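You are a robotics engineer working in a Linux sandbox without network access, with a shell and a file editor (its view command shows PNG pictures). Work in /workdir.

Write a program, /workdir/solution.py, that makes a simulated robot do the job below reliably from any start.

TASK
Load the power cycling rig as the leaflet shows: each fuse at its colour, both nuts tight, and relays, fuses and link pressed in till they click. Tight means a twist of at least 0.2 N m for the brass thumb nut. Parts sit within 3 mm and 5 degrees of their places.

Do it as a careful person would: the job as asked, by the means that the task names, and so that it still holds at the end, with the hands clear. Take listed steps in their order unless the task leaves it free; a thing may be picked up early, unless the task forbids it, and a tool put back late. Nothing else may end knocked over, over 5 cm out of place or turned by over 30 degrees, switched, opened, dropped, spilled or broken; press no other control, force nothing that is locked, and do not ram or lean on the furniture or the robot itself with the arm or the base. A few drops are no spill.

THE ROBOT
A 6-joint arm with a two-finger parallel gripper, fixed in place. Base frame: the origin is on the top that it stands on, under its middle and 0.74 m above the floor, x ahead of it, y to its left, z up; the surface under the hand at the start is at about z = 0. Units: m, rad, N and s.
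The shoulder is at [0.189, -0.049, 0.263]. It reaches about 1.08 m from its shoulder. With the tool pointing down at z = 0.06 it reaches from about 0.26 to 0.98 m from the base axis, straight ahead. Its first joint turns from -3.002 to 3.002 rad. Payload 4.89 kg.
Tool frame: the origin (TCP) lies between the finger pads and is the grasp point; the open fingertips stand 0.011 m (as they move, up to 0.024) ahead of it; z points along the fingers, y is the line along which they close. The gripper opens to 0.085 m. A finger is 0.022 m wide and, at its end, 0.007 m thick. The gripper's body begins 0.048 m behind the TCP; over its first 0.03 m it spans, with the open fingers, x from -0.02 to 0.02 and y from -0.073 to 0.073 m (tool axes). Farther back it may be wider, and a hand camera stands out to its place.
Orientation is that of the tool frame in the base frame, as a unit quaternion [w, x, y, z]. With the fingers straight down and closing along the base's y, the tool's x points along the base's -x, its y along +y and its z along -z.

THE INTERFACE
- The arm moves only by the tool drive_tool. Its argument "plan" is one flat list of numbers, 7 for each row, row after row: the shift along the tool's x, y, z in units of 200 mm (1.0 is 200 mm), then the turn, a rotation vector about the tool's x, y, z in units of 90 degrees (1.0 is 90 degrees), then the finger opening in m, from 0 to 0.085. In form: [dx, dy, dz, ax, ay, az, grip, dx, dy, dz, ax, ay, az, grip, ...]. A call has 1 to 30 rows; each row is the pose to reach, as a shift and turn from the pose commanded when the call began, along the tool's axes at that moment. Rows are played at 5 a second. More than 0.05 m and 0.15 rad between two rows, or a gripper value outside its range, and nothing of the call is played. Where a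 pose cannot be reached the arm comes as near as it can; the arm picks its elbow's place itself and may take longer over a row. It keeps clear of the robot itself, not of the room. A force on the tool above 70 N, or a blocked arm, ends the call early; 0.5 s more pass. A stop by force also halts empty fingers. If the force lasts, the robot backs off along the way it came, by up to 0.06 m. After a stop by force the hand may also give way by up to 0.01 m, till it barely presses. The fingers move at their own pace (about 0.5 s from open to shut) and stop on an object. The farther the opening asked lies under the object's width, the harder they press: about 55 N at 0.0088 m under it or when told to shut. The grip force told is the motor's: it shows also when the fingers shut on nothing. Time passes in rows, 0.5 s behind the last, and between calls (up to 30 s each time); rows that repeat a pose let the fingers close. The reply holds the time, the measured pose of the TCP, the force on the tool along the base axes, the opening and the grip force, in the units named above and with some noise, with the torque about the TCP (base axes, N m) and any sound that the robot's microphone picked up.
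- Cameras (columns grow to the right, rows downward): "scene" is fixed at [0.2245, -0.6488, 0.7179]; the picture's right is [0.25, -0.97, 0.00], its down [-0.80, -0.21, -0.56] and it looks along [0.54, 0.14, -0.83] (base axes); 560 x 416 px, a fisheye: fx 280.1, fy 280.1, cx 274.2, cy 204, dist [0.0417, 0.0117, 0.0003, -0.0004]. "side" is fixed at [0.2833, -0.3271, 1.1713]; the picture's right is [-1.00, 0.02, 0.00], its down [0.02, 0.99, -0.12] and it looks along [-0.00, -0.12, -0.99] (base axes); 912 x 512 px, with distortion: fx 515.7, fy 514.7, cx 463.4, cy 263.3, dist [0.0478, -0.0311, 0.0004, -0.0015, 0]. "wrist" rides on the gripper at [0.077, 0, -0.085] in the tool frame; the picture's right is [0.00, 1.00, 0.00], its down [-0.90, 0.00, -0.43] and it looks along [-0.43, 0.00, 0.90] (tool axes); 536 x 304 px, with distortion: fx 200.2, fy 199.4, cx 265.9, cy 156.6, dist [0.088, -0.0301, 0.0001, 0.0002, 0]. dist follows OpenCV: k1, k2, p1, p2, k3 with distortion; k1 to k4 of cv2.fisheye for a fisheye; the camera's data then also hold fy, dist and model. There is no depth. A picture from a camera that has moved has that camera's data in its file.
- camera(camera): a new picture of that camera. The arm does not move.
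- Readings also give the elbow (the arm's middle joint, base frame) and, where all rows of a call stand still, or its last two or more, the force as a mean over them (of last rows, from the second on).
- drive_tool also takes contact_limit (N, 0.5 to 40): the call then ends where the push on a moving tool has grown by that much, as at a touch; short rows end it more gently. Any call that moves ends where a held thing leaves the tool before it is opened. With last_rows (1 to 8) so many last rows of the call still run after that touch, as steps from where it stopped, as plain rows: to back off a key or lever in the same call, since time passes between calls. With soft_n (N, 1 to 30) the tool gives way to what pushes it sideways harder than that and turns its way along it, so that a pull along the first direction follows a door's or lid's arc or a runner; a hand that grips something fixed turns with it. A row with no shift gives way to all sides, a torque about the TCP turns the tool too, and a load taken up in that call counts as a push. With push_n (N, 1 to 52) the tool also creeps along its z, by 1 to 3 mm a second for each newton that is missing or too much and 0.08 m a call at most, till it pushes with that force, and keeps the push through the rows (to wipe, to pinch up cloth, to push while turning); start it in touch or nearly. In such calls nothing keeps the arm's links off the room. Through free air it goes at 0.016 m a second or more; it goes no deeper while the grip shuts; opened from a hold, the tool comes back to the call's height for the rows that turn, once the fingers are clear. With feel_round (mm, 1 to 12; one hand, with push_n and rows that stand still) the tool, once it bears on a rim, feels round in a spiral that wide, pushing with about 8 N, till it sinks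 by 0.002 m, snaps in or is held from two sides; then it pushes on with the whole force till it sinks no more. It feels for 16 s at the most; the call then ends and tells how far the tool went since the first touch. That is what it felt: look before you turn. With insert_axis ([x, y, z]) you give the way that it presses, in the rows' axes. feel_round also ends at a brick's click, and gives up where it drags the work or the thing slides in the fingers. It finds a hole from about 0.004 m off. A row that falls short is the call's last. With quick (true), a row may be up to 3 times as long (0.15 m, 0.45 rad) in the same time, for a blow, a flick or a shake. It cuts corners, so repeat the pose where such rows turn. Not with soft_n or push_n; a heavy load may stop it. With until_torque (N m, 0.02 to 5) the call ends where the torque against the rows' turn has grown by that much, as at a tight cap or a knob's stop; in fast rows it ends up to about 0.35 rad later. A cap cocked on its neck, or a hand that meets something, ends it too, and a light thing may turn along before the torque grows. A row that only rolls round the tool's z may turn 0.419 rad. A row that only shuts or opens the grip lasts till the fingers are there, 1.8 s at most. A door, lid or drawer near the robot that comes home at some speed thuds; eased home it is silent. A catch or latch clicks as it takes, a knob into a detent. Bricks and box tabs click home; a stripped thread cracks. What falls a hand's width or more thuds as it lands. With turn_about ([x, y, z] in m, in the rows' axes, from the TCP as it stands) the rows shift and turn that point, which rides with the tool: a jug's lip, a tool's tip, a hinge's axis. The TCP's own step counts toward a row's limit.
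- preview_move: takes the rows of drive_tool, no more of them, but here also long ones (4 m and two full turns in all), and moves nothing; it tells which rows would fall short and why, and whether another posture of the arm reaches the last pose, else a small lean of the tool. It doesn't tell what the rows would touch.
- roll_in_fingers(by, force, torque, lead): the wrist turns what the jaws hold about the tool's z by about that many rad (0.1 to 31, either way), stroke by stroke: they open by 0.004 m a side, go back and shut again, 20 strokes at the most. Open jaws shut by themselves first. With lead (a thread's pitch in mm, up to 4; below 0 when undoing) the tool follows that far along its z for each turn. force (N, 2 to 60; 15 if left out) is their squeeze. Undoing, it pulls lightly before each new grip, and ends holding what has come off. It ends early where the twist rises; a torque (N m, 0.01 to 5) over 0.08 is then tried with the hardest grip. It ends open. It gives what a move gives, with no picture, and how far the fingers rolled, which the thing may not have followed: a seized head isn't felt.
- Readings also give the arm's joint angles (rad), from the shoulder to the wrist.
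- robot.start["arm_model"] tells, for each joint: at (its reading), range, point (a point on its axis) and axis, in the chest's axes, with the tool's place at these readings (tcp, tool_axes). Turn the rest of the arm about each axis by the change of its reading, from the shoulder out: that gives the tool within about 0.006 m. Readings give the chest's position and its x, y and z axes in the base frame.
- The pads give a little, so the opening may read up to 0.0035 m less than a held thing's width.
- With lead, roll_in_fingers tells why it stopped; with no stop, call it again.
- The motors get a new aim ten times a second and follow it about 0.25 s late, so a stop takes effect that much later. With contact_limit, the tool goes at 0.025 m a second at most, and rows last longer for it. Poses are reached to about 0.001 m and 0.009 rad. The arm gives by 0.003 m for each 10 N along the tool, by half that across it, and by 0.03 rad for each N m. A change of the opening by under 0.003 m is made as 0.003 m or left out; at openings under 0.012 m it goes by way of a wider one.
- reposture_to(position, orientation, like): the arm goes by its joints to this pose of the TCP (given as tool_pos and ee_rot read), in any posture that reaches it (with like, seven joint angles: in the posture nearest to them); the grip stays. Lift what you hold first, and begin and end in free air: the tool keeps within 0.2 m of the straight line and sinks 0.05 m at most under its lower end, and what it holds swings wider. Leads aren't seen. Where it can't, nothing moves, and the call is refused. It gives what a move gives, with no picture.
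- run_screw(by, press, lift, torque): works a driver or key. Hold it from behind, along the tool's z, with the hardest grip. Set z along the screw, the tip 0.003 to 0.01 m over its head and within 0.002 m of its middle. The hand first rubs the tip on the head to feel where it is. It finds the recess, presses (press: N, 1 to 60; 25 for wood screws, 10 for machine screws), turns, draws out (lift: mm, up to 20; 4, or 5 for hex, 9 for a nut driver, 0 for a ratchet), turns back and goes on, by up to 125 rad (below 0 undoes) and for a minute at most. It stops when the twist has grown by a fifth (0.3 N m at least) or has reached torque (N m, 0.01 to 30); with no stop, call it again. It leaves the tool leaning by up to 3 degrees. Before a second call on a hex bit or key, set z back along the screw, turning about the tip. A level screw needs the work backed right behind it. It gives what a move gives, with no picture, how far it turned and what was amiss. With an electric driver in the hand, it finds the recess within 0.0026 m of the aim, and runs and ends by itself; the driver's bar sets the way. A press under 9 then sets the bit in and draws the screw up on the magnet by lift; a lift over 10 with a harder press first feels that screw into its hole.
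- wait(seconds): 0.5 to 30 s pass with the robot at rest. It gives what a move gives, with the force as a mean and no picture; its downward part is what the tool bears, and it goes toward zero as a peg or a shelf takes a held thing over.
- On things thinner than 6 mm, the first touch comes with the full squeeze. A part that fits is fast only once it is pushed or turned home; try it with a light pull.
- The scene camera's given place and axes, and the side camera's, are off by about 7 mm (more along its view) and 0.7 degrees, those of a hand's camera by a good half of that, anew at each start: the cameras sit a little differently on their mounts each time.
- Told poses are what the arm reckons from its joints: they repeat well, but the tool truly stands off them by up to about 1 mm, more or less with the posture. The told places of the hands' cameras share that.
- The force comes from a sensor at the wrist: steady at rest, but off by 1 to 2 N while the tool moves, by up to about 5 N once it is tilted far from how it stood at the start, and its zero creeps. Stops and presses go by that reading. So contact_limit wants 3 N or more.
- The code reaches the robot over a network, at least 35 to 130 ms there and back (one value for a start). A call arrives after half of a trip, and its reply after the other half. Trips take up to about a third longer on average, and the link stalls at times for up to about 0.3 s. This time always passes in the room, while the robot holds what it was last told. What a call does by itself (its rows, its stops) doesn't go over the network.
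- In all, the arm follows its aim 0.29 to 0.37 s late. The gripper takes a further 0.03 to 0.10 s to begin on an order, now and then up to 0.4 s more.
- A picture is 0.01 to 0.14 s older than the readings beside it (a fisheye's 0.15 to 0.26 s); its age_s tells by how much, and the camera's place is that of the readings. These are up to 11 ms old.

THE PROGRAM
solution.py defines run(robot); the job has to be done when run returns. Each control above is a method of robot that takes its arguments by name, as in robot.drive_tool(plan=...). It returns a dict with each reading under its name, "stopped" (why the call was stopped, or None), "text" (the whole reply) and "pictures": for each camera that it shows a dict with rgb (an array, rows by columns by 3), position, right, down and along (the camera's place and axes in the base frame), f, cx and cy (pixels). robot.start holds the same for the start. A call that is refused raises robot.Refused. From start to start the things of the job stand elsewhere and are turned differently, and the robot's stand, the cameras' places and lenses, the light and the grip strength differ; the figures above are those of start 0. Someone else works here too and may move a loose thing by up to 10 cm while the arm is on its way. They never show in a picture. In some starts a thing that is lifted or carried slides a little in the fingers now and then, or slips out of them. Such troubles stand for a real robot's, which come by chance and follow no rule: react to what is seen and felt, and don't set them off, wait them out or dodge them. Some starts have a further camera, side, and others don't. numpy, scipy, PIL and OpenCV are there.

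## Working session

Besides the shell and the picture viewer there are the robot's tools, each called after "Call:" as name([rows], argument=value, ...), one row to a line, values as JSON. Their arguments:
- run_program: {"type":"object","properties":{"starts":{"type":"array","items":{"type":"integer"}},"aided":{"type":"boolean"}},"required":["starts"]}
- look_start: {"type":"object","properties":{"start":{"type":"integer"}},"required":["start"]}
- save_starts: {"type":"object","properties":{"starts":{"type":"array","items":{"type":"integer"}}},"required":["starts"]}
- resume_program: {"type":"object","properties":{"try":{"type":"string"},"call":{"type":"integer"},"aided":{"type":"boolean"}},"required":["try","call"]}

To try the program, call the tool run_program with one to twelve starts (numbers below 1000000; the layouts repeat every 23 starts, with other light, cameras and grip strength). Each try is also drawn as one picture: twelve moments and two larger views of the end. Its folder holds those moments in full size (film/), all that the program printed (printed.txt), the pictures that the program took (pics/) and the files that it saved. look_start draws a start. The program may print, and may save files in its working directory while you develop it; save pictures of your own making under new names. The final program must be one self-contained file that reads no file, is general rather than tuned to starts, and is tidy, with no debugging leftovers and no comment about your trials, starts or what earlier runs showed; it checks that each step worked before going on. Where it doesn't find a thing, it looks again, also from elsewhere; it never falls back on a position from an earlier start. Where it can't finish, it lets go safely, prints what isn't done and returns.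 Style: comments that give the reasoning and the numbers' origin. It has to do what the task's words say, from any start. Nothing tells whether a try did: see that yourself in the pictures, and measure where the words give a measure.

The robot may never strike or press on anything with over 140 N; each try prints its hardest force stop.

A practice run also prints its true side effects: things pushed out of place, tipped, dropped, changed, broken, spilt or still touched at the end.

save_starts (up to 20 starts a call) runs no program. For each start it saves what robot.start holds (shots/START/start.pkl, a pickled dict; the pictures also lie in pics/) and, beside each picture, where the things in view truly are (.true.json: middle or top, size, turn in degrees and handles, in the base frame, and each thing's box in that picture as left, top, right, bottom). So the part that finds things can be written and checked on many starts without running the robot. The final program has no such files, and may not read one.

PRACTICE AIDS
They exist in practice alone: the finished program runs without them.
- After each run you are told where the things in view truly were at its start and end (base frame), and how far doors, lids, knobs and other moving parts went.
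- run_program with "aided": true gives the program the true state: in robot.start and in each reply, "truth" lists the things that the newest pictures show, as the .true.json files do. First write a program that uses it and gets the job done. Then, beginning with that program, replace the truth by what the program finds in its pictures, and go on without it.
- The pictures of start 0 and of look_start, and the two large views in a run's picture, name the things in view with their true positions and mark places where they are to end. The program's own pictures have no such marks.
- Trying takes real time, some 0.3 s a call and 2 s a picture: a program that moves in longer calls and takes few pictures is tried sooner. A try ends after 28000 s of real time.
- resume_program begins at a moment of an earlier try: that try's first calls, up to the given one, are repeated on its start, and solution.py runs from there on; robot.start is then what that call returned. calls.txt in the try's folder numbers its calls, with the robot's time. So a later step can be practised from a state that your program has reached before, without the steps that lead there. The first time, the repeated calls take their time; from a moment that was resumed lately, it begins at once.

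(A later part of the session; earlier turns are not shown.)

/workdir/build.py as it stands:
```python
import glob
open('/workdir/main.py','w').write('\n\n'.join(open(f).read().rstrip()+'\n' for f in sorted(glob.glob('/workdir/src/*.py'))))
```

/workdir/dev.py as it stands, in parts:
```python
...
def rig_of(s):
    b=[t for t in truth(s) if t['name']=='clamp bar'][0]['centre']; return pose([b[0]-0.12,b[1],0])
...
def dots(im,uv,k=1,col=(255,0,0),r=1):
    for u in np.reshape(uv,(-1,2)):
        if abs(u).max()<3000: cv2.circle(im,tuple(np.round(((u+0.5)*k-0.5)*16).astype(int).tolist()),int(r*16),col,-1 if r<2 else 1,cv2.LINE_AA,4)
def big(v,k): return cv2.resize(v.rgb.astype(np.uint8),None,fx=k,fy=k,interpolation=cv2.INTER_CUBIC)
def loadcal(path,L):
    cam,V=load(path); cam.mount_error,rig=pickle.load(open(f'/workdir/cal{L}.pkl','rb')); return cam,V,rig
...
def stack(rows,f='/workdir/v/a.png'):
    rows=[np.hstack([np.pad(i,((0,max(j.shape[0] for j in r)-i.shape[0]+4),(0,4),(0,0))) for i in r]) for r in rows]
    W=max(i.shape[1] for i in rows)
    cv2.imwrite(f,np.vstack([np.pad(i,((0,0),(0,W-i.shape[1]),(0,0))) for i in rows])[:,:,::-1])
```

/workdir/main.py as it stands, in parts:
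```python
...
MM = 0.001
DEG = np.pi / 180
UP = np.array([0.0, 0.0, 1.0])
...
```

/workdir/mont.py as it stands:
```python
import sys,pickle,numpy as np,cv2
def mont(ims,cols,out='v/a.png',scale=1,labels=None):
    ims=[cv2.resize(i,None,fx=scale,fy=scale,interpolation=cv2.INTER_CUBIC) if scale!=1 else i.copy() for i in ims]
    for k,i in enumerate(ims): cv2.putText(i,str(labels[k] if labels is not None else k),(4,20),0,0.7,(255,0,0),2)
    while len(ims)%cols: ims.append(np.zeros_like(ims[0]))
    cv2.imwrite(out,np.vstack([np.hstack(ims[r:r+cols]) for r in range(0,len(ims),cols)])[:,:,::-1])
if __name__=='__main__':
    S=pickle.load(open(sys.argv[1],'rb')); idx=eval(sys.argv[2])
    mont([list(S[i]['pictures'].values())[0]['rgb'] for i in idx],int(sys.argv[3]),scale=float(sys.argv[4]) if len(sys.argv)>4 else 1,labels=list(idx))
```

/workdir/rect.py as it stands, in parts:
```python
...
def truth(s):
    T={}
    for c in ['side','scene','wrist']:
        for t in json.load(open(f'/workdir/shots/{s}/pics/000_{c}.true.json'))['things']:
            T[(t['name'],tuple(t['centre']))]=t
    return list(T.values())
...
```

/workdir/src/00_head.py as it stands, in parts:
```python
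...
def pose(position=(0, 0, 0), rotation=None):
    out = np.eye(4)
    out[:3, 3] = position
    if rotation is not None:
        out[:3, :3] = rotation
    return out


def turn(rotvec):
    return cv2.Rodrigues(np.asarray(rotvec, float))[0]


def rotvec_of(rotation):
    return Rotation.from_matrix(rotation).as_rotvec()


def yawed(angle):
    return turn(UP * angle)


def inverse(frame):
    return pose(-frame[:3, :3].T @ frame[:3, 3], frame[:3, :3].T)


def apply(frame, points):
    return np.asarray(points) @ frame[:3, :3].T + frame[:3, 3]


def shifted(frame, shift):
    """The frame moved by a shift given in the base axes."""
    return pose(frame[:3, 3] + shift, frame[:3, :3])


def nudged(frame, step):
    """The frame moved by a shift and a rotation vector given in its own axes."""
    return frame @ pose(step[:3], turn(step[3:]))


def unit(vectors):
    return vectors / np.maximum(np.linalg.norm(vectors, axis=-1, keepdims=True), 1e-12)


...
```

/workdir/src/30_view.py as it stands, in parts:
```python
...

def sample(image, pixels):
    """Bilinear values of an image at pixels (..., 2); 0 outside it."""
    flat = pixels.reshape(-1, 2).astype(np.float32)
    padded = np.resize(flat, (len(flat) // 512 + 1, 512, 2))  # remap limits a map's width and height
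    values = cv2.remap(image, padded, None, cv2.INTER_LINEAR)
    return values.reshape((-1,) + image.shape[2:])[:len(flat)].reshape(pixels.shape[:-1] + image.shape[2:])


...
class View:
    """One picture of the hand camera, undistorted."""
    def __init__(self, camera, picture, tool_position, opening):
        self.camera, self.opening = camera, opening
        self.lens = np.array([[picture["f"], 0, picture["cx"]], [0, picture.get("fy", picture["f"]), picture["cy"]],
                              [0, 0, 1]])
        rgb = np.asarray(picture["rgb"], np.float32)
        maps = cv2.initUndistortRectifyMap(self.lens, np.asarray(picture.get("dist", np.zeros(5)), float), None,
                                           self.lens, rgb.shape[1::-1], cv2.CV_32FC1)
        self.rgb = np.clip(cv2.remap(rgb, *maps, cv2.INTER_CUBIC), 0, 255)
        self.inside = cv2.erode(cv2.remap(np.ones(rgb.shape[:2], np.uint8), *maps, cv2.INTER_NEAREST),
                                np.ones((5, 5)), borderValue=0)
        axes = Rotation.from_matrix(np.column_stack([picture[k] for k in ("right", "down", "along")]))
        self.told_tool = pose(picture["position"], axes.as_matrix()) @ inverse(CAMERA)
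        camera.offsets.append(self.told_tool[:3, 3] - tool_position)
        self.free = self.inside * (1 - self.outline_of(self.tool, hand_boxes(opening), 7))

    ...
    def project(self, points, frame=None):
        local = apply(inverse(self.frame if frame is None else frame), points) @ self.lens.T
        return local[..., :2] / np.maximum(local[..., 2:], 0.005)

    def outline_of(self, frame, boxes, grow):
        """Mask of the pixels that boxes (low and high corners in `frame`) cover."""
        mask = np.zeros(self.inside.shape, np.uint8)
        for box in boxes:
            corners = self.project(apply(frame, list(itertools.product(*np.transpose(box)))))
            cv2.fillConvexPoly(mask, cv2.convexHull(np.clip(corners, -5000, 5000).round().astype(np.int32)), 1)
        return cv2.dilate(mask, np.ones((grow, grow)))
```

View /workdir/v/a.png

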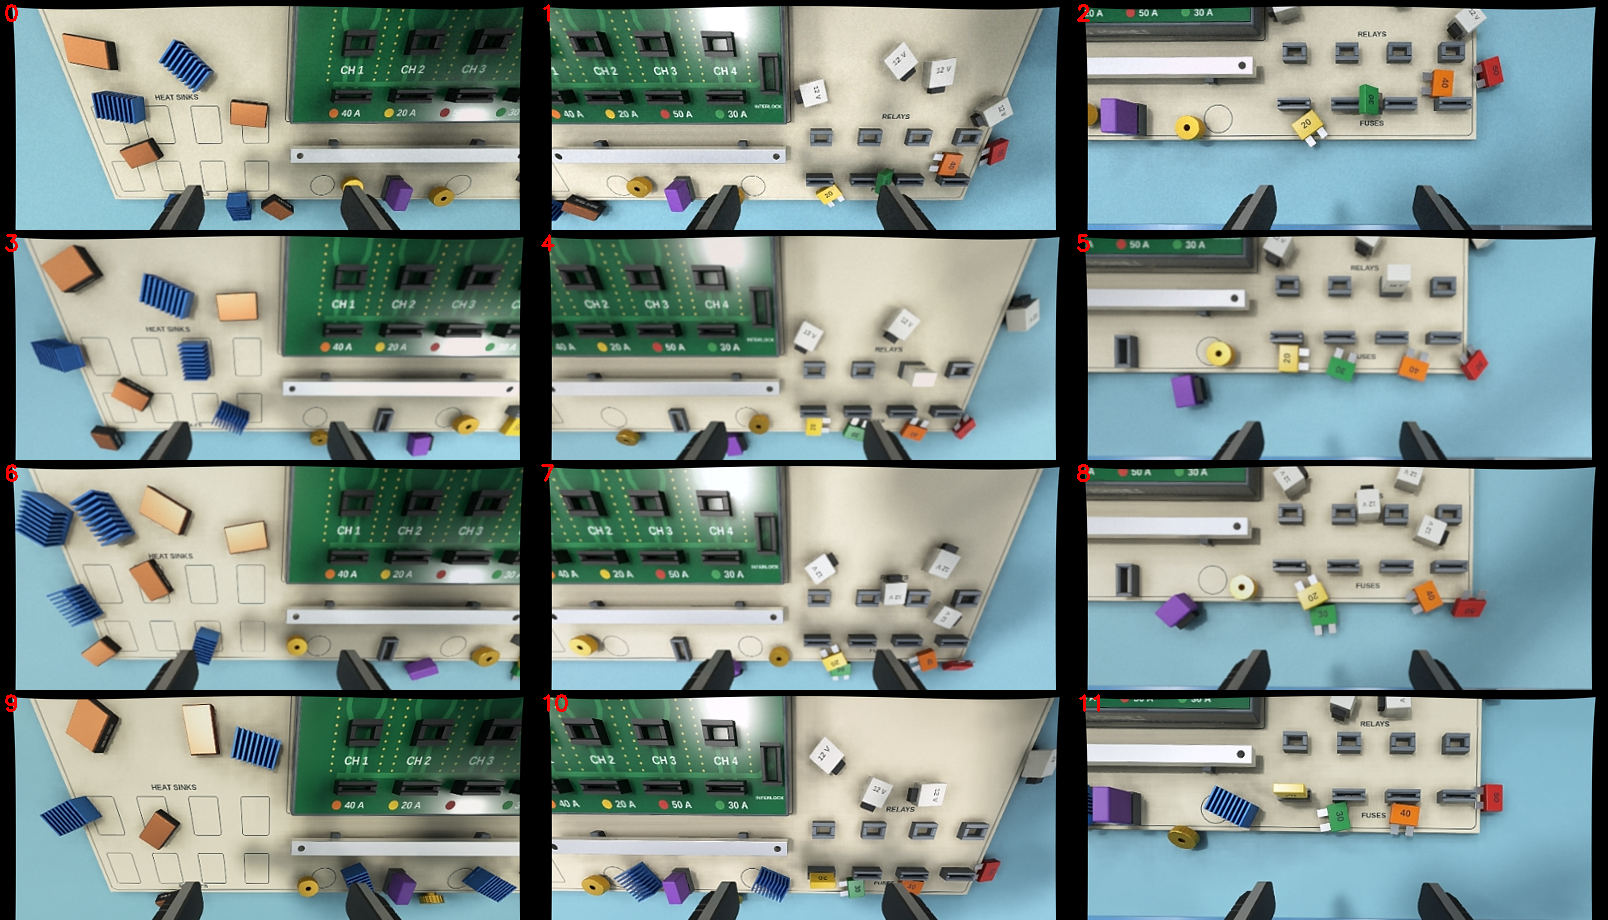

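```bash
cd /workdir; cat > src/05_solid.py <<'EOF'
# ---------------------------------------------------------------- solids

def block(size, centre=(0, 0, 0)):
    """Low and high corner (m) of a box given in millimetres."""
    return (np.array(centre) + np.outer([-0.5, 0.5], size)) * MM


def corners_of(box):
    return np.array(list(itertools.product(*np.transpose(box))))


class Solids:
    """A set of turned boxes, made from (frame, boxes in that frame) pairs."""

    def __init__(self, groups=()):
        self.groups = list(groups)
        rows = [(apply(frame, np.mean(box, 0)), frame[:3, :3], (box[1] - box[0]) / 2)
                for frame, boxes in self.groups for box in boxes]
        self.centres, self.axes, self.halves = (np.array([row[k] for row in rows], np.float32).reshape(shape)
                                                for k, shape in enumerate([(-1, 3), (-1, 3, 3), (-1, 3)]))

    def near(self, point, radius):
        """Only the boxes within a radius of a point."""
        keep = self.gaps(np.reshape(point, (1, 3)))[0] < radius
        out = Solids()
        out.centres, out.axes, out.halves = self.centres[keep], self.axes[keep], self.halves[keep]
        return out

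    def local(self, points):
        turned = np.asarray(points, np.float32) @ self.axes.transpose(1, 0, 2).reshape(3, -1)
        return turned.reshape(len(points), len(self.axes), 3) - np.einsum("bi,bij->bj", self.centres, self.axes)

    def gaps(self, points):
        """Signed distance of each point from each box."""
        x, y, z = np.moveaxis(np.abs(self.local(points)) - self.halves, -1, 0)
        outside = np.sqrt(np.maximum(x, 0) ** 2 + np.maximum(y, 0) ** 2 + np.maximum(z, 0) ** 2)
        return outside + np.minimum(np.maximum(np.maximum(x, y), z), 0)

    def distance(self, points):
        return self.gaps(points.reshape(-1, 3)).min(1, initial=1.0).reshape(points.shape[:-1])

    def hide(self, points, eye):
        """Which points have a box between them and the eye."""
        start = self.local(points + unit(eye - points) * 0.4 * MM)
        way = self.local(eye[None]) - start
        way[way == 0] = 1e-9
        halves = np.copysign(self.halves - 0.05 * MM, way)
        enter, leave = ((-halves - start) / way).max(-1), ((halves - start) / way).min(-1)
        return ((enter < leave) & (leave > 0) & (enter < 1)).any(1)


def spread_over(low, high, pitch):
    """Middles of the cells, about `pitch` long, that fill an interval."""
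    count = max(1, int(round((high - low) / pitch)))
    return low + (np.arange(count) + 0.5) * (high - low) / count


def box_faces(box, pitch):
    """Rows of point, normal and area over a box's faces."""
    for axis, side in itertools.product(range(3), (0, 1)):
        lines = [[box[side][k]] if k == axis else spread_over(box[0][k], box[1][k], pitch) for k in range(3)]
        points = list(itertools.product(*lines))
        for point in points:
            yield (*point, *np.eye(3)[axis] * (2 * side - 1), np.prod(np.delete(box[1] - box[0], axis)) / len(points))


def box_edges(box, pitch):
    """Rows of point, direction and the two faces' normals along a box's edges."""
    for axis, first, second in itertools.product(range(3), (0, 1), (0, 1)):
        a, b = (axis + 1) % 3, (axis + 2) % 3
        if box[1][axis] - box[0][axis] > 3 * MM:
            for along in spread_over(box[0][axis] + 0.5 * MM, box[1][axis] - 0.5 * MM, pitch):
                point = np.roll([along, box[first][a], box[second][b]], axis)
                yield (*point, *np.eye(3)[axis], *np.eye(3)[a] * (2 * first - 1), *np.eye(3)[b] * (2 * second - 1))


def ring_edges(centre, radius, up):
    """The same rows for the rim of a round face that looks up (1) or down (-1)."""
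    for angle in spread_over(0, 2 * np.pi, 2 * MM / radius):
        out = np.array([np.cos(angle), np.sin(angle), 0])
        yield (*(centre + radius * out), *np.cross(UP, out), *UP * up, *out * (radius > 5 * MM))


def disc_faces(radius, height, pitch):
    """Rows of point, normal and area over a disc with a small hole."""
    for ring in spread_over(3.5 * MM, radius, pitch / 1.5).tolist() + [radius]:
        angles = spread_over(0, 2 * np.pi, pitch / ring)
        for angle, side in itertools.product(angles, (-1, 1)):
            out = np.array([np.cos(angle), np.sin(angle), 0])
            arc = 2 * np.pi * ring / len(angles)
            if ring < radius:
                yield (*(ring * out + UP * side * height / 2), *UP * side, arc * pitch / 1.5)
            else:
                yield (*(ring * out + UP * side * height / 4), *out, arc * height / 2)
EOF
cat > src/50_fit.py <<'EOF'
# ---------------------------------------------------------------- fitting a part's model to pictures

def edge_pulls(edges, own, frame, view, blockers, reach):
    """Looks across each visible model edge for the picture's nearest edge, up to `reach` pixels away.

    Returns how far off it lies (px), how sure that is (0 to 1), and how the model edge moves across
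    the picture with a small step of `frame`."""
    eye = apply(inverse(frame), view.frame[:3, 3])
    sight = eye - edges[:, :3]
    facing = np.maximum(np.sum(sight * edges[:, 6:9], 1), np.sum(sight * edges[:, 9:12], 1)) > 0
    edges = edges[facing]
    edges = edges[~own.hide(edges[:, :3], eye) & ~blockers.hide(apply(frame, edges[:, :3]), view.frame[:3, 3])]
    to_camera = inverse(view.frame) @ frame
    seen = apply(to_camera, edges[:, :3]) @ view.lens.T
    pixels = seen[:, :2] / np.maximum(seen[:, 2:], 0.005)
    keep = sample(view.free, pixels) > 0
    edges, seen, pixels = edges[keep], seen[keep], pixels[keep]
    by_point = (view.lens[:2] - pixels[:, :, None] * view.lens[2]) / seen[:, 2:, None] @ to_camera[:3, :3]
    along = unit(np.einsum("nij,nj->ni", by_point, edges[:, 3:6]))
    across = along[:, ::-1] * [1, -1]
    moves = np.einsum("ni,nij->nj", across, by_point)

    offsets = np.arange(-reach - 1, reach + 1.1, 0.5)
    lines = pixels[:, None] + offsets[:, None] * across[:, None]
    colours = sum(sample(view.tones, lines + k * along[:, None]) for k in (-1, 0, 1)) / 3
    contrast = np.linalg.norm(colours[:, 2:] - colours[:, :-2], axis=-1)
    before, middle, after = contrast[:, :-2], contrast[:, 1:-1], contrast[:, 2:]
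    offsets = offsets[2:-2]
    # A faint edge where it is expected counts for more than a strong one farther off.
    sure = middle ** 2 / (middle ** 2 + FAINT_EDGE ** 2) * (middle >= np.maximum(before, after))
    best = np.arange(len(edges)), (sure * np.exp(-(offsets / reach) ** 2)).argmax(1)
    peak = (after - before)[best] / np.maximum(2 * (2 * middle - before - after)[best], 1e-6)
    return offsets[best[1]] + 0.5 * np.clip(peak, -1, 1), sure[best], np.hstack([moves, np.cross(edges[:, :3], moves)])
EOF
python3 - <<'EOF'
import re
s=open('/workdir/src/30_view.py').read()
s=s.replace("        self.inside =","        self.tones = cv2.GaussianBlur(np.sqrt(self.rgb + 8), (0, 0), 0.5)  # evens out edges in light and shade\n        self.inside =")
s=s.replace("list(itertools.product(*np.transpose(box)))","corners_of(box)")
s=s.replace("def sample(","FAINT_EDGE = 0.35  # step per pixel in `View.tones`, a few times the pictures' grain\n\n\ndef sample(")
open('/workdir/src/30_view.py','w').write(s)
EOF
python3 build.py
cat > geo.py <<'EOF'
"""dev: fit model dimensions"""
from dev import *
def fitdims(make,p0,items,free=None,prior=1.0,reaches=(4,3,2,2,1.5,1.5),blockers=Solids(),movable=True):
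    # make(p)->(edges, boxes); items: list of [frame, views]
    names=list(p0); p=dict(p0); free=free or names
    for reach in reaches:
        E,B=make(p); own=Solids([(pose(),B)])
        dE=[]
        for n in free:
            q=dict(p); q[n]+=1e-4; dE.append((make(q)[0][:,:3]-E[:,:3])/1e-4)
        dE=np.stack(dE,1).reshape(len(E),-1); N=len(free); M=N+6*len(items)
        H=np.zeros((M,M)); g=np.zeros(M); al=[]
        for k,it in enumerate(items):
            for v in it[1]:
                import main
                X=np.hstack([E,dE]); keep={}
                def tracer(f,e,a):
                    if e=='return': keep['e']=f.f_locals['edges']
                    return tracer
                sys.setprofile(lambda f,e,a: keep.__setitem__('e',f.f_locals['edges']) if e=='return' and f.f_code.co_name=='edge_pulls' else None)
                d,w,J=edge_pulls(X,own,it[0],v,blockers,reach); sys.setprofile(None)
                if not len(d): continue
                Jp=np.einsum('nkj,nj->nk',keep['e'][:,12:].reshape(len(d),N,3),J[:,:3])
                A=np.zeros((len(d),M)); A[:,:N]=Jp; A[:,N+6*k:N+6*k+6]=J*movable
                w=w/(1+(d/(0.3*reach))**2)**2; H+=A.T@(A*w[:,None]); g+=A.T@(w*d); al.append(d[w>0.3])
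        H+=np.diag([1/prior**2]*N+[1e4,1e4,1e4,10,10,10]*len(items))
        x=np.linalg.solve(H,g)
        for n,dx in zip(free,x): p[n]+=dx
        for k,it in enumerate(items): it[0]=nudged(it[0],x[N+6*k:N+6*k+6])
    print({n:round(float(p[n]),2) for n in free},'rms',np.concatenate(al).std().round(2),len(np.concatenate(al)))
    return p
def bx(boxes,pitch=2*MM): return np.array([e for b in boxes for e in box_edges(b,pitch)]),boxes
def overlay(v,frame,E,B,k=4,size=60,blockers=Solids()):
    im=big(v,k); eye=apply(inverse(frame),v.frame[:3,3]); s=eye-E[:,:3]
    E=E[np.maximum((s*E[:,6:9]).sum(1),(s*E[:,9:12]).sum(1))>0]; E=E[~Solids([(pose(),B)]).hide(E[:,:3],eye)]
    dots(im,v.project(apply(frame,E[:,:3])),k,r=0.9)
    c=v.project(frame[:3,3])*k
    return cv2.getRectSubPix(im,(size*k,size*k),tuple(map(float,c)))
def sees(V,p,maxd=0.3,m=25):
    o=[v for v in V if np.linalg.norm(v.frame[:3,3]-p)<maxd and sample(cv2.erode(v.free,np.ones((m,m)),borderValue=0),v.project(p[None]))[0]>0]
    return sorted(o,key=lambda v:np.linalg.norm(v.frame[:3,3]-p))
def tpose(t):
    return pose(t['centre'],yawed(t['yaw']*DEG)@turn([t['tilt']*DEG,0,0]))
EOF
cat > t4.py <<'EOF'
from geo import *
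cam,V,rig=loadcal('005_start0',0); V+=loadcal('006_start0',0)[1][:9]; V+=loadcal('008_start0',0)[1]
T=truth(0); ims=[]
def run(make,p,frames,n=2,**kw):
    items=[[f,sees(V,f[:3,3],0.25)[:8]] for f in frames]; p=fitdims(make,p,items,**kw)
    for f,(g,vs) in zip(frames,items): print('   ',len(vs),(g[:3,3]-f[:3,3])*1000,rotvec_of(f[:3,:3].T@g[:3,:3])/DEG)
    for g,vs in items[:n]:
        for v in vs[:2]: ims.append(overlay(v,g,*make(p),size=80))
    return p
off=rig[:3,3]-rig_of(0)[:3,3]
def fr(name,skip=()): return [shifted(tpose(t),off) for t in T if name in t['name'] and t['tilt'] in (0,90) and t['centre'][1] not in skip]
run(lambda p:bx([block((p['w'],p['t'],p['h']),(0,0,16-p['h']/2)),block((p['pw'],p['pt'],p['ph']),(0,0,16-p['h']-p['ph']/2))]),dict(w=23,t=16,h=24,pw=14.1,pt=8.2,ph=8.1),fr('relay',(-0.276,)))
run(lambda p:bx([block((p['w'],p['t'],p['h']),(0,0,16-p['h']/2))]+[block((p['pw'],0.8,p['ph']),(s*p['px'],0,16-p['h']-p['ph']/2)) for s in (-1,1)]),dict(w=29,t=9,h=21.5,pw=8.1,px=8.2,ph=10.5),fr('fuse'))
run(lambda p:bx([block((p['w'],p['t'],p['h']),(0,0,0))]),dict(w=30,t=14,h=24),[rig@pose([0.173,0,0.031])],n=1)
def nut(p): return np.array([*ring_edges(UP*p['h']/2*MM,p['r']*MM,1),*ring_edges(-UP*p['h']/2*MM,p['r']*MM,-1),*ring_edges(UP*p['h']/2*MM,p['i']*MM,1)]),[]
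run(nut,dict(r=13,h=10,i=3.5),[rig@pose([0.168,-0.0555,0.013]),rig@pose([0.1845,0.068,0.013])],n=1)
run(lambda p:bx([block((p['w'],p['t'],p['h']-p['c']),(0,0,-p['c']/2)),block((p['w2'],p['t2'],p['c']),(0,0,p['h']/2-p['c']/2))]),dict(w=40,t=26,h=14,c=2,w2=39,t2=25),fr('module'),n=1)
run(lambda p:bx([block((p['w'],p['t'],p['b']),(0,0,-p['h']/2+p['b']/2))]+[block((p['f'],p['t'],p['h']-p['b']),((k/7-0.5)*(p['w']-p['f']),0,p['b']/2)) for k in range(8)]),dict(w=40,t=26,h=22,b=5.1,f=1.8),fr('sink'),n=1)
mont(ims,6)
EOF
python3 t4.py
```

```text
Traceback (most recent call last):
  File "/workdir/t4.py", line 2, in <module>
    cam,V,rig=loadcal('005_start0',0); V+=loadcal('006_start0',0)[1][:9]; V+=loadcal('008_start0',0)[1]
                                          ~~~~~~~^^^^^^^^^^^^^^^^
  File "/workdir/dev.py", line 54, in loadcal
    cam,V=load(path); cam.mount_error,rig=pickle.load(open(f'/workdir/cal{L}.pkl','rb')); return cam,V,rig
          ~~~~^^^^^^
  File "/workdir/dev.py", line 47, in load
    r=s['read']; v=View(cam,s['pictures']['wrist'],np.array(r['tool_pos']),r['opening']); v.tag=s.get('tag'); V.append(v)
      ~^^^^^^^^
KeyError: 'read'
```

View /workdir/v/a.png

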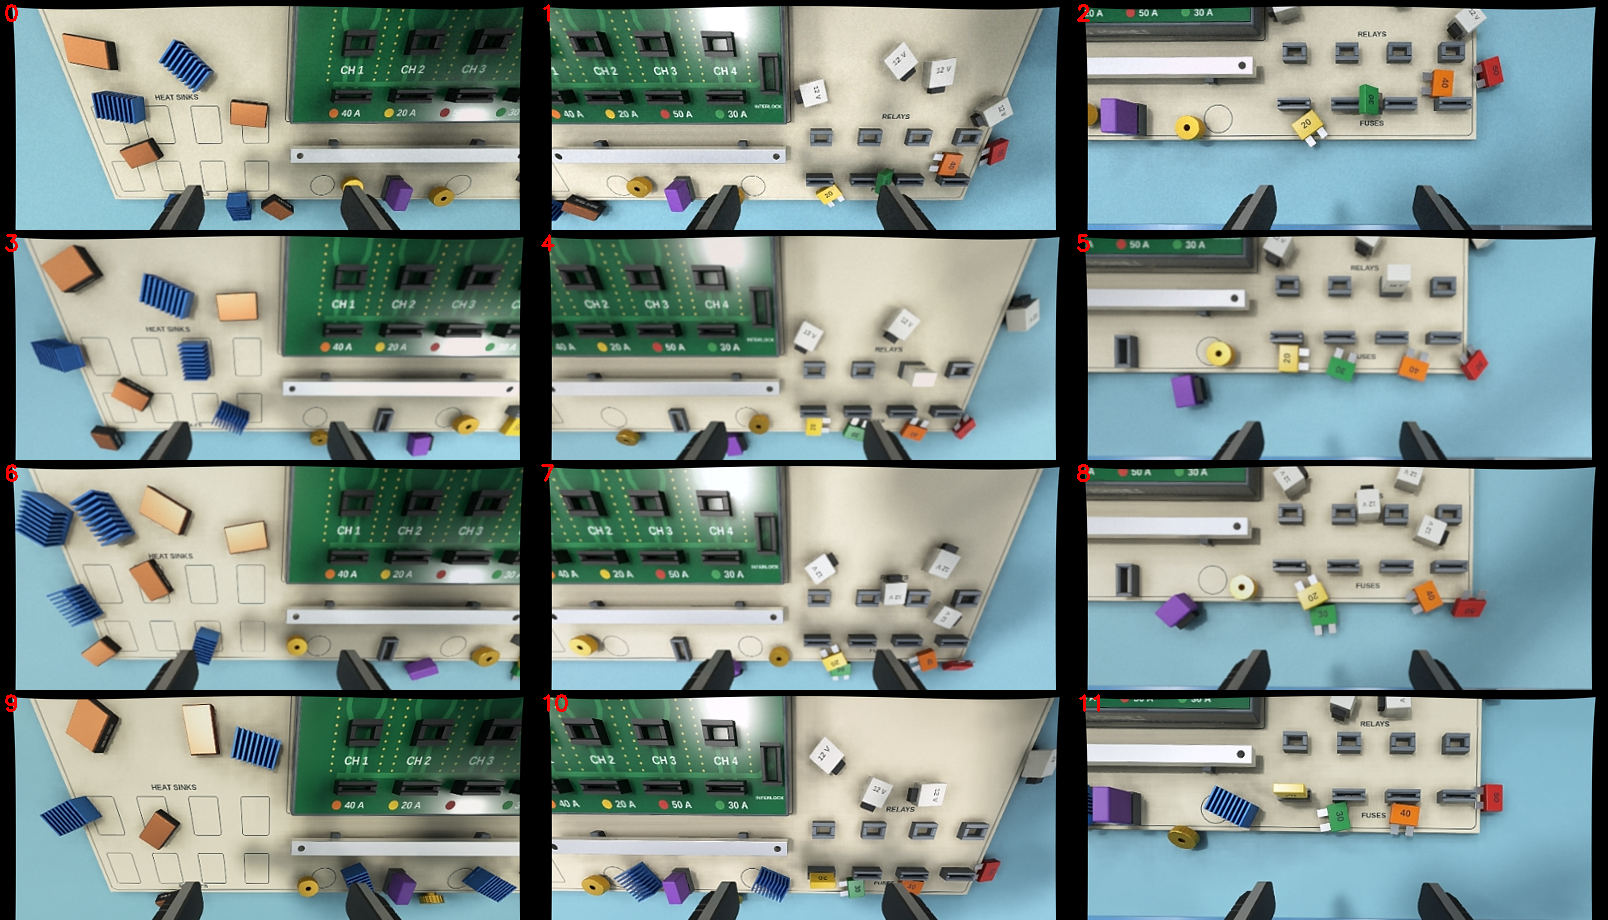

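```bash
cd /workdir && ls && wc -l src/*.py *.py
```

```text
__pycache__
ba0.py
build.py
cal0.pkl
cal13.pkl
cal15.pkl
cal5.pkl
dev.py
e0.npy
e0t.npy
geo.py
grip0.py
kin0.py
lib0.py
main.py
mont.py
orth.py
pics
rect.py
runs
shots
solution.py
src
start0
t1.py
t2.py
t3.py
t4.py
v
   69 src/00_head.py
   94 src/05_solid.py
   33 src/10_model.py
   48 src/20_kin.py
   65 src/30_view.py
  110 src/40_rig.py
   33 src/50_fit.py
   71 ba0.py
    2 build.py
   66 dev.py
   43 geo.py
   21 grip0.py
   20 kin0.py
   38 lib0.py
  464 main.py
    9 mont.py
   16 orth.py
   22 rect.py
   18 solution.py
   26 t1.py
    7 t2.py
   16 t3.py
   19 t4.py
 1310 total
```

```bash
cd /workdir && cat src/00_head.py src/05_solid.py src/10_model.py src/20_kin.py
```

```text
"""Load the power cycling rig as its leaflet shows."""
import itertools

import cv2
import numpy as np
from scipy.optimize import least_squares
from scipy.spatial.transform import Rotation

MM = 0.001
DEG = np.pi / 180
UP = np.array([0.0, 0.0, 1.0])


# ---------------------------------------------------------------- poses (4 x 4)

def pose(position=(0, 0, 0), rotation=None):
    out = np.eye(4)
    out[:3, 3] = position
    if rotation is not None:
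        out[:3, :3] = rotation
    return out


def turn(rotvec):
    return cv2.Rodrigues(np.asarray(rotvec, float))[0]


def rotvec_of(rotation):
    return Rotation.from_matrix(rotation).as_rotvec()


def yawed(angle):
    return turn(UP * angle)


def inverse(frame):
    return pose(-frame[:3, :3].T @ frame[:3, 3], frame[:3, :3].T)


def apply(frame, points):
    return np.asarray(points) @ frame[:3, :3].T + frame[:3, 3]


def shifted(frame, shift):
    """The frame moved by a shift given in the base axes."""
    return pose(frame[:3, 3] + shift, frame[:3, :3])


def nudged(frame, step):
    """The frame moved by a shift and a rotation vector given in its own axes."""
    return frame @ pose(step[:3], turn(step[3:]))


def unit(vectors):
    return vectors / np.maximum(np.linalg.norm(vectors, axis=-1, keepdims=True), 1e-12)


def angle_between(a, b):
    return np.arccos(np.clip(np.sum(unit(a) * unit(b), axis=-1), -1, 1))


def swing(a, b):
    """Rotation vector of the shortest turn from direction a to direction b."""
    return unit(np.cross(a, b)) * angle_between(a, b)


def facing_down(yaw, pitch=0.0, roll=0.0):
    """Tool axes with the camera's side towards `yaw`; a positive pitch raises the camera."""
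    return yawed(yaw) @ np.diag([1.0, -1.0, -1.0]) @ turn([0, pitch, 0]) @ turn([roll, 0, 0])
# ---------------------------------------------------------------- solids

def block(size, centre=(0, 0, 0)):
    """Low and high corner (m) of a box given in millimetres."""
    return (np.array(centre) + np.outer([-0.5, 0.5], size)) * MM


def corners_of(box):
    return np.array(list(itertools.product(*np.transpose(box))))


class Solids:
    """A set of turned boxes, made from (frame, boxes in that frame) pairs."""

    def __init__(self, groups=()):
        self.groups = list(groups)
        rows = [(apply(frame, np.mean(box, 0)), frame[:3, :3], (box[1] - box[0]) / 2)
                for frame, boxes in self.groups for box in boxes]
        self.centres, self.axes, self.halves = (np.array([row[k] for row in rows], np.float32).reshape(shape)
                                                for k, shape in enumerate([(-1, 3), (-1, 3, 3), (-1, 3)]))

    def near(self, point, radius):
        """Only the boxes within a radius of a point."""
        keep = self.gaps(np.reshape(point, (1, 3)))[0] < radius
        out = Solids()
        out.centres, out.axes, out.halves = self.centres[keep], self.axes[keep], self.halves[keep]
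        return out

    def local(self, points):
        turned = np.asarray(points, np.float32) @ self.axes.transpose(1, 0, 2).reshape(3, -1)
        return turned.reshape(len(points), len(self.axes), 3) - np.einsum("bi,bij->bj", self.centres, self.axes)

    def gaps(self, points):
        """Signed distance of each point from each box."""
        x, y, z = np.moveaxis(np.abs(self.local(points)) - self.halves, -1, 0)
        outside = np.sqrt(np.maximum(x, 0) ** 2 + np.maximum(y, 0) ** 2 + np.maximum(z, 0) ** 2)
        return outside + np.minimum(np.maximum(np.maximum(x, y), z), 0)

    def distance(self, points):
        return self.gaps(points.reshape(-1, 3)).min(1, initial=1.0).reshape(points.shape[:-1])

    def hide(self, points, eye):
        """Which points have a box between them and the eye."""
        start = self.local(points + unit(eye - points) * 0.4 * MM)
        way = self.local(eye[None]) - start
        way[way == 0] = 1e-9
        halves = np.copysign(self.halves - 0.05 * MM, way)
        enter, leave = ((-halves - start) / way).max(-1), ((halves - start) / way).min(-1)
        return ((enter < leave) & (leave > 0) & (enter < 1)).any(1)


def spread_over(low, high, pitch):
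    """Middles of the cells, about `pitch` long, that fill an interval."""
    count = max(1, int(round((high - low) / pitch)))
    return low + (np.arange(count) + 0.5) * (high - low) / count


def box_faces(box, pitch):
    """Rows of point, normal and area over a box's faces."""
    for axis, side in itertools.product(range(3), (0, 1)):
        lines = [[box[side][k]] if k == axis else spread_over(box[0][k], box[1][k], pitch) for k in range(3)]
        points = list(itertools.product(*lines))
        for point in points:
            yield (*point, *np.eye(3)[axis] * (2 * side - 1), np.prod(np.delete(box[1] - box[0], axis)) / len(points))


def box_edges(box, pitch):
    """Rows of point, direction and the two faces' normals along a box's edges."""
    for axis, first, second in itertools.product(range(3), (0, 1), (0, 1)):
        a, b = (axis + 1) % 3, (axis + 2) % 3
        if box[1][axis] - box[0][axis] > 3 * MM:
            for along in spread_over(box[0][axis] + 0.5 * MM, box[1][axis] - 0.5 * MM, pitch):
                point = np.roll([along, box[first][a], box[second][b]], axis)
                yield (*point, *np.eye(3)[axis], *np.eye(3)[a] * (2 * first - 1), *np.eye(3)[b] * (2 * second - 1))


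def ring_edges(centre, radius, up):
    """The same rows for the rim of a round face that looks up (1) or down (-1)."""
    for angle in spread_over(0, 2 * np.pi, 2 * MM / radius):
        out = np.array([np.cos(angle), np.sin(angle), 0])
        yield (*(centre + radius * out), *np.cross(UP, out), *UP * up, *out * (radius > 5 * MM))


def disc_faces(radius, height, pitch):
    """Rows of point, normal and area over a disc with a small hole."""
    for ring in spread_over(3.5 * MM, radius, pitch / 1.5).tolist() + [radius]:
        angles = spread_over(0, 2 * np.pi, pitch / ring)
        for angle, side in itertools.product(angles, (-1, 1)):
            out = np.array([np.cos(angle), np.sin(angle), 0])
            arc = 2 * np.pi * ring / len(angles)
            if ring < radius:
                yield (*(ring * out + UP * side * height / 2), *UP * side, arc * pitch / 1.5)
            else:
                yield (*(ring * out + UP * side * height / 4), *out, arc * height / 2)
# ---------------------------------------------------------------- the hand

PAD_HALF_WIDTH, PAD_LENGTH, FULL_OPENING = 0.011, 0.0375, 0.085


def fingertip(opening):
    """How far the fingertips stand ahead of the TCP: 11 mm open, 24 mm shut, on the links' arc."""
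    return np.sqrt(0.0575 ** 2 - (opening / 2 - 0.0057) ** 2) - 0.033


def hand_boxes(opening):
    """Low and high corners of the fingers' links and the palm in the tool frame, the two pads first."""
    inner, tip = opening / 2 / MM, fingertip(opening) / MM
    side = [((-11, inner, tip - 37.5), (11, inner + 7, tip)),
            ((-8, inner + 7, tip - 44), (8, inner + 13, tip - 6)),
            ((-14, inner, tip - 56), (14, inner + 15, tip - 38)),
            ((-14, inner + 15, tip - 58), (14, inner + 34, tip - 44)),
            ((-20, min(inner, 20), -70), (20, inner + 20, tip - 48)),
            ((-14, inner + 20, -90), (14, inner / 3 + 62, tip - 56))]
    boxes = [np.sort(np.array(box) * [1, sign, 1], 0) for box in side for sign in (1, -1)]
    return np.array(boxes + [((-20, -32, -70), (20, 32, -48))]) * MM


# ---------------------------------------------------------------- the rig

# Measured in the hand camera's pictures. The rig frame lies on the table under the board's middle,
# x towards the fuses, y along the channels.
BOARD_TOP, MAT_TOP = 0.0316, 0.008
CHANNELS = np.array([-84, -28, 28, 84]) * MM
VIAS = np.array([(x * MM, y + side * 22 * MM, BOARD_TOP) for y in CHANNELS for side in (-1, 1)
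                 for x in range(-18, 37, 6)])
COLOUR_DOTS = np.array([(68 * MM, y - 12 * MM, BOARD_TOP) for y in CHANNELS])
HEIGHT_SPREAD = 1 * MM
# ---------------------------------------------------------------- the arm's reach

# Read off robot.start["arm_model"]: a UR5e, elbow up, as it stands at the start.
SHOULDER = np.array([0.06, 0.0, 0.263])
UPPER_ARM, FOREARM, WRIST_SIDE, WRIST_LINK, WRIST_TO_TCP = 0.425, 0.392, 0.134, 0.100, 0.2421
# The model's ranges; the elbow and the second wrist joint also stay off their singular postures.
JOINT_LOW = np.array([-2.96, -1.65, 0.20, -1.15, 0.25, -3.05])
JOINT_HIGH = np.array([2.96, 1.95, 2.86, 4.76, 2.89, 3.05])


def joints(tools):
    """Joint angles for tool poses (..., 4, 4), and the wrist's two joint centres."""
    x, y, z, tcp = (tools[..., :3, k] for k in range(4))
    wrist = tcp - WRIST_TO_TCP * z
    w = wrist - SHOULDER
    radius = np.maximum(np.hypot(w[..., 0], w[..., 1]), WRIST_SIDE)
    pan = np.arctan2(w[..., 1], w[..., 0]) - np.arcsin(WRIST_SIDE / radius)
    out = np.stack([np.cos(pan), np.sin(pan), 0 * pan], -1)
    side = np.cross(UP, out)
    link = unit(np.cross(z, side))
    reach, height = np.sum((w - WRIST_LINK * link) * out, -1), (w - WRIST_LINK * link)[..., 2]
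    elbow = np.arccos(np.clip((reach ** 2 + height ** 2 - UPPER_ARM ** 2 - FOREARM ** 2)
                              / (2 * UPPER_ARM * FOREARM), -1, 1))
    lift = np.arctan2(reach, height) - np.arctan2(FOREARM * np.sin(elbow), UPPER_ARM + FOREARM * np.cos(elbow))
    bend = lift + elbow + np.arctan2(link[..., 2], np.sum(link * out, -1))
    roll = np.arctan2(np.sum(y * link, -1), -np.sum(x * link, -1))
    angles = np.stack([pan, lift, elbow, bend, angle_between(z, side), roll], -1)
    return angles, np.stack([wrist, wrist - WRIST_LINK * link], -2)


def joint_room(tools):
    """How far (rad) the nearest joint is from its end; below 0 the pose is out of reach."""
    angles = joints(tools)[0]
    return np.minimum(angles - JOINT_LOW, JOINT_HIGH - angles).min(-1)


def straight_rows(start, goal, step=0.045, turn_step=0.14):
    """Poses along a straight line, rolling the way round that the last joint allows."""
    tilt = swing(start[:3, 2], goal[:3, 2])
    shortest = rotvec_of((turn(tilt) @ start[:3, :3]).T @ goal[:3, :3])[2]
    shift = goal[:3, 3] - start[:3, 3]
    for roll in (shortest, shortest - np.copysign(2 * np.pi, shortest)):
        count = int(np.ceil(max(np.linalg.norm(shift) / step, np.hypot(np.linalg.norm(tilt), roll) / turn_step, 1)))
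        rows = np.array([pose(start[:3, 3] + shift * s, turn(tilt * s) @ start[:3, :3] @ yawed(roll * s))
                         for s in np.arange(count + 1) / count])
        if np.abs(np.diff(joints(rows)[0][:, 5])).max() < np.pi:
            break
    return rows[1:]
```

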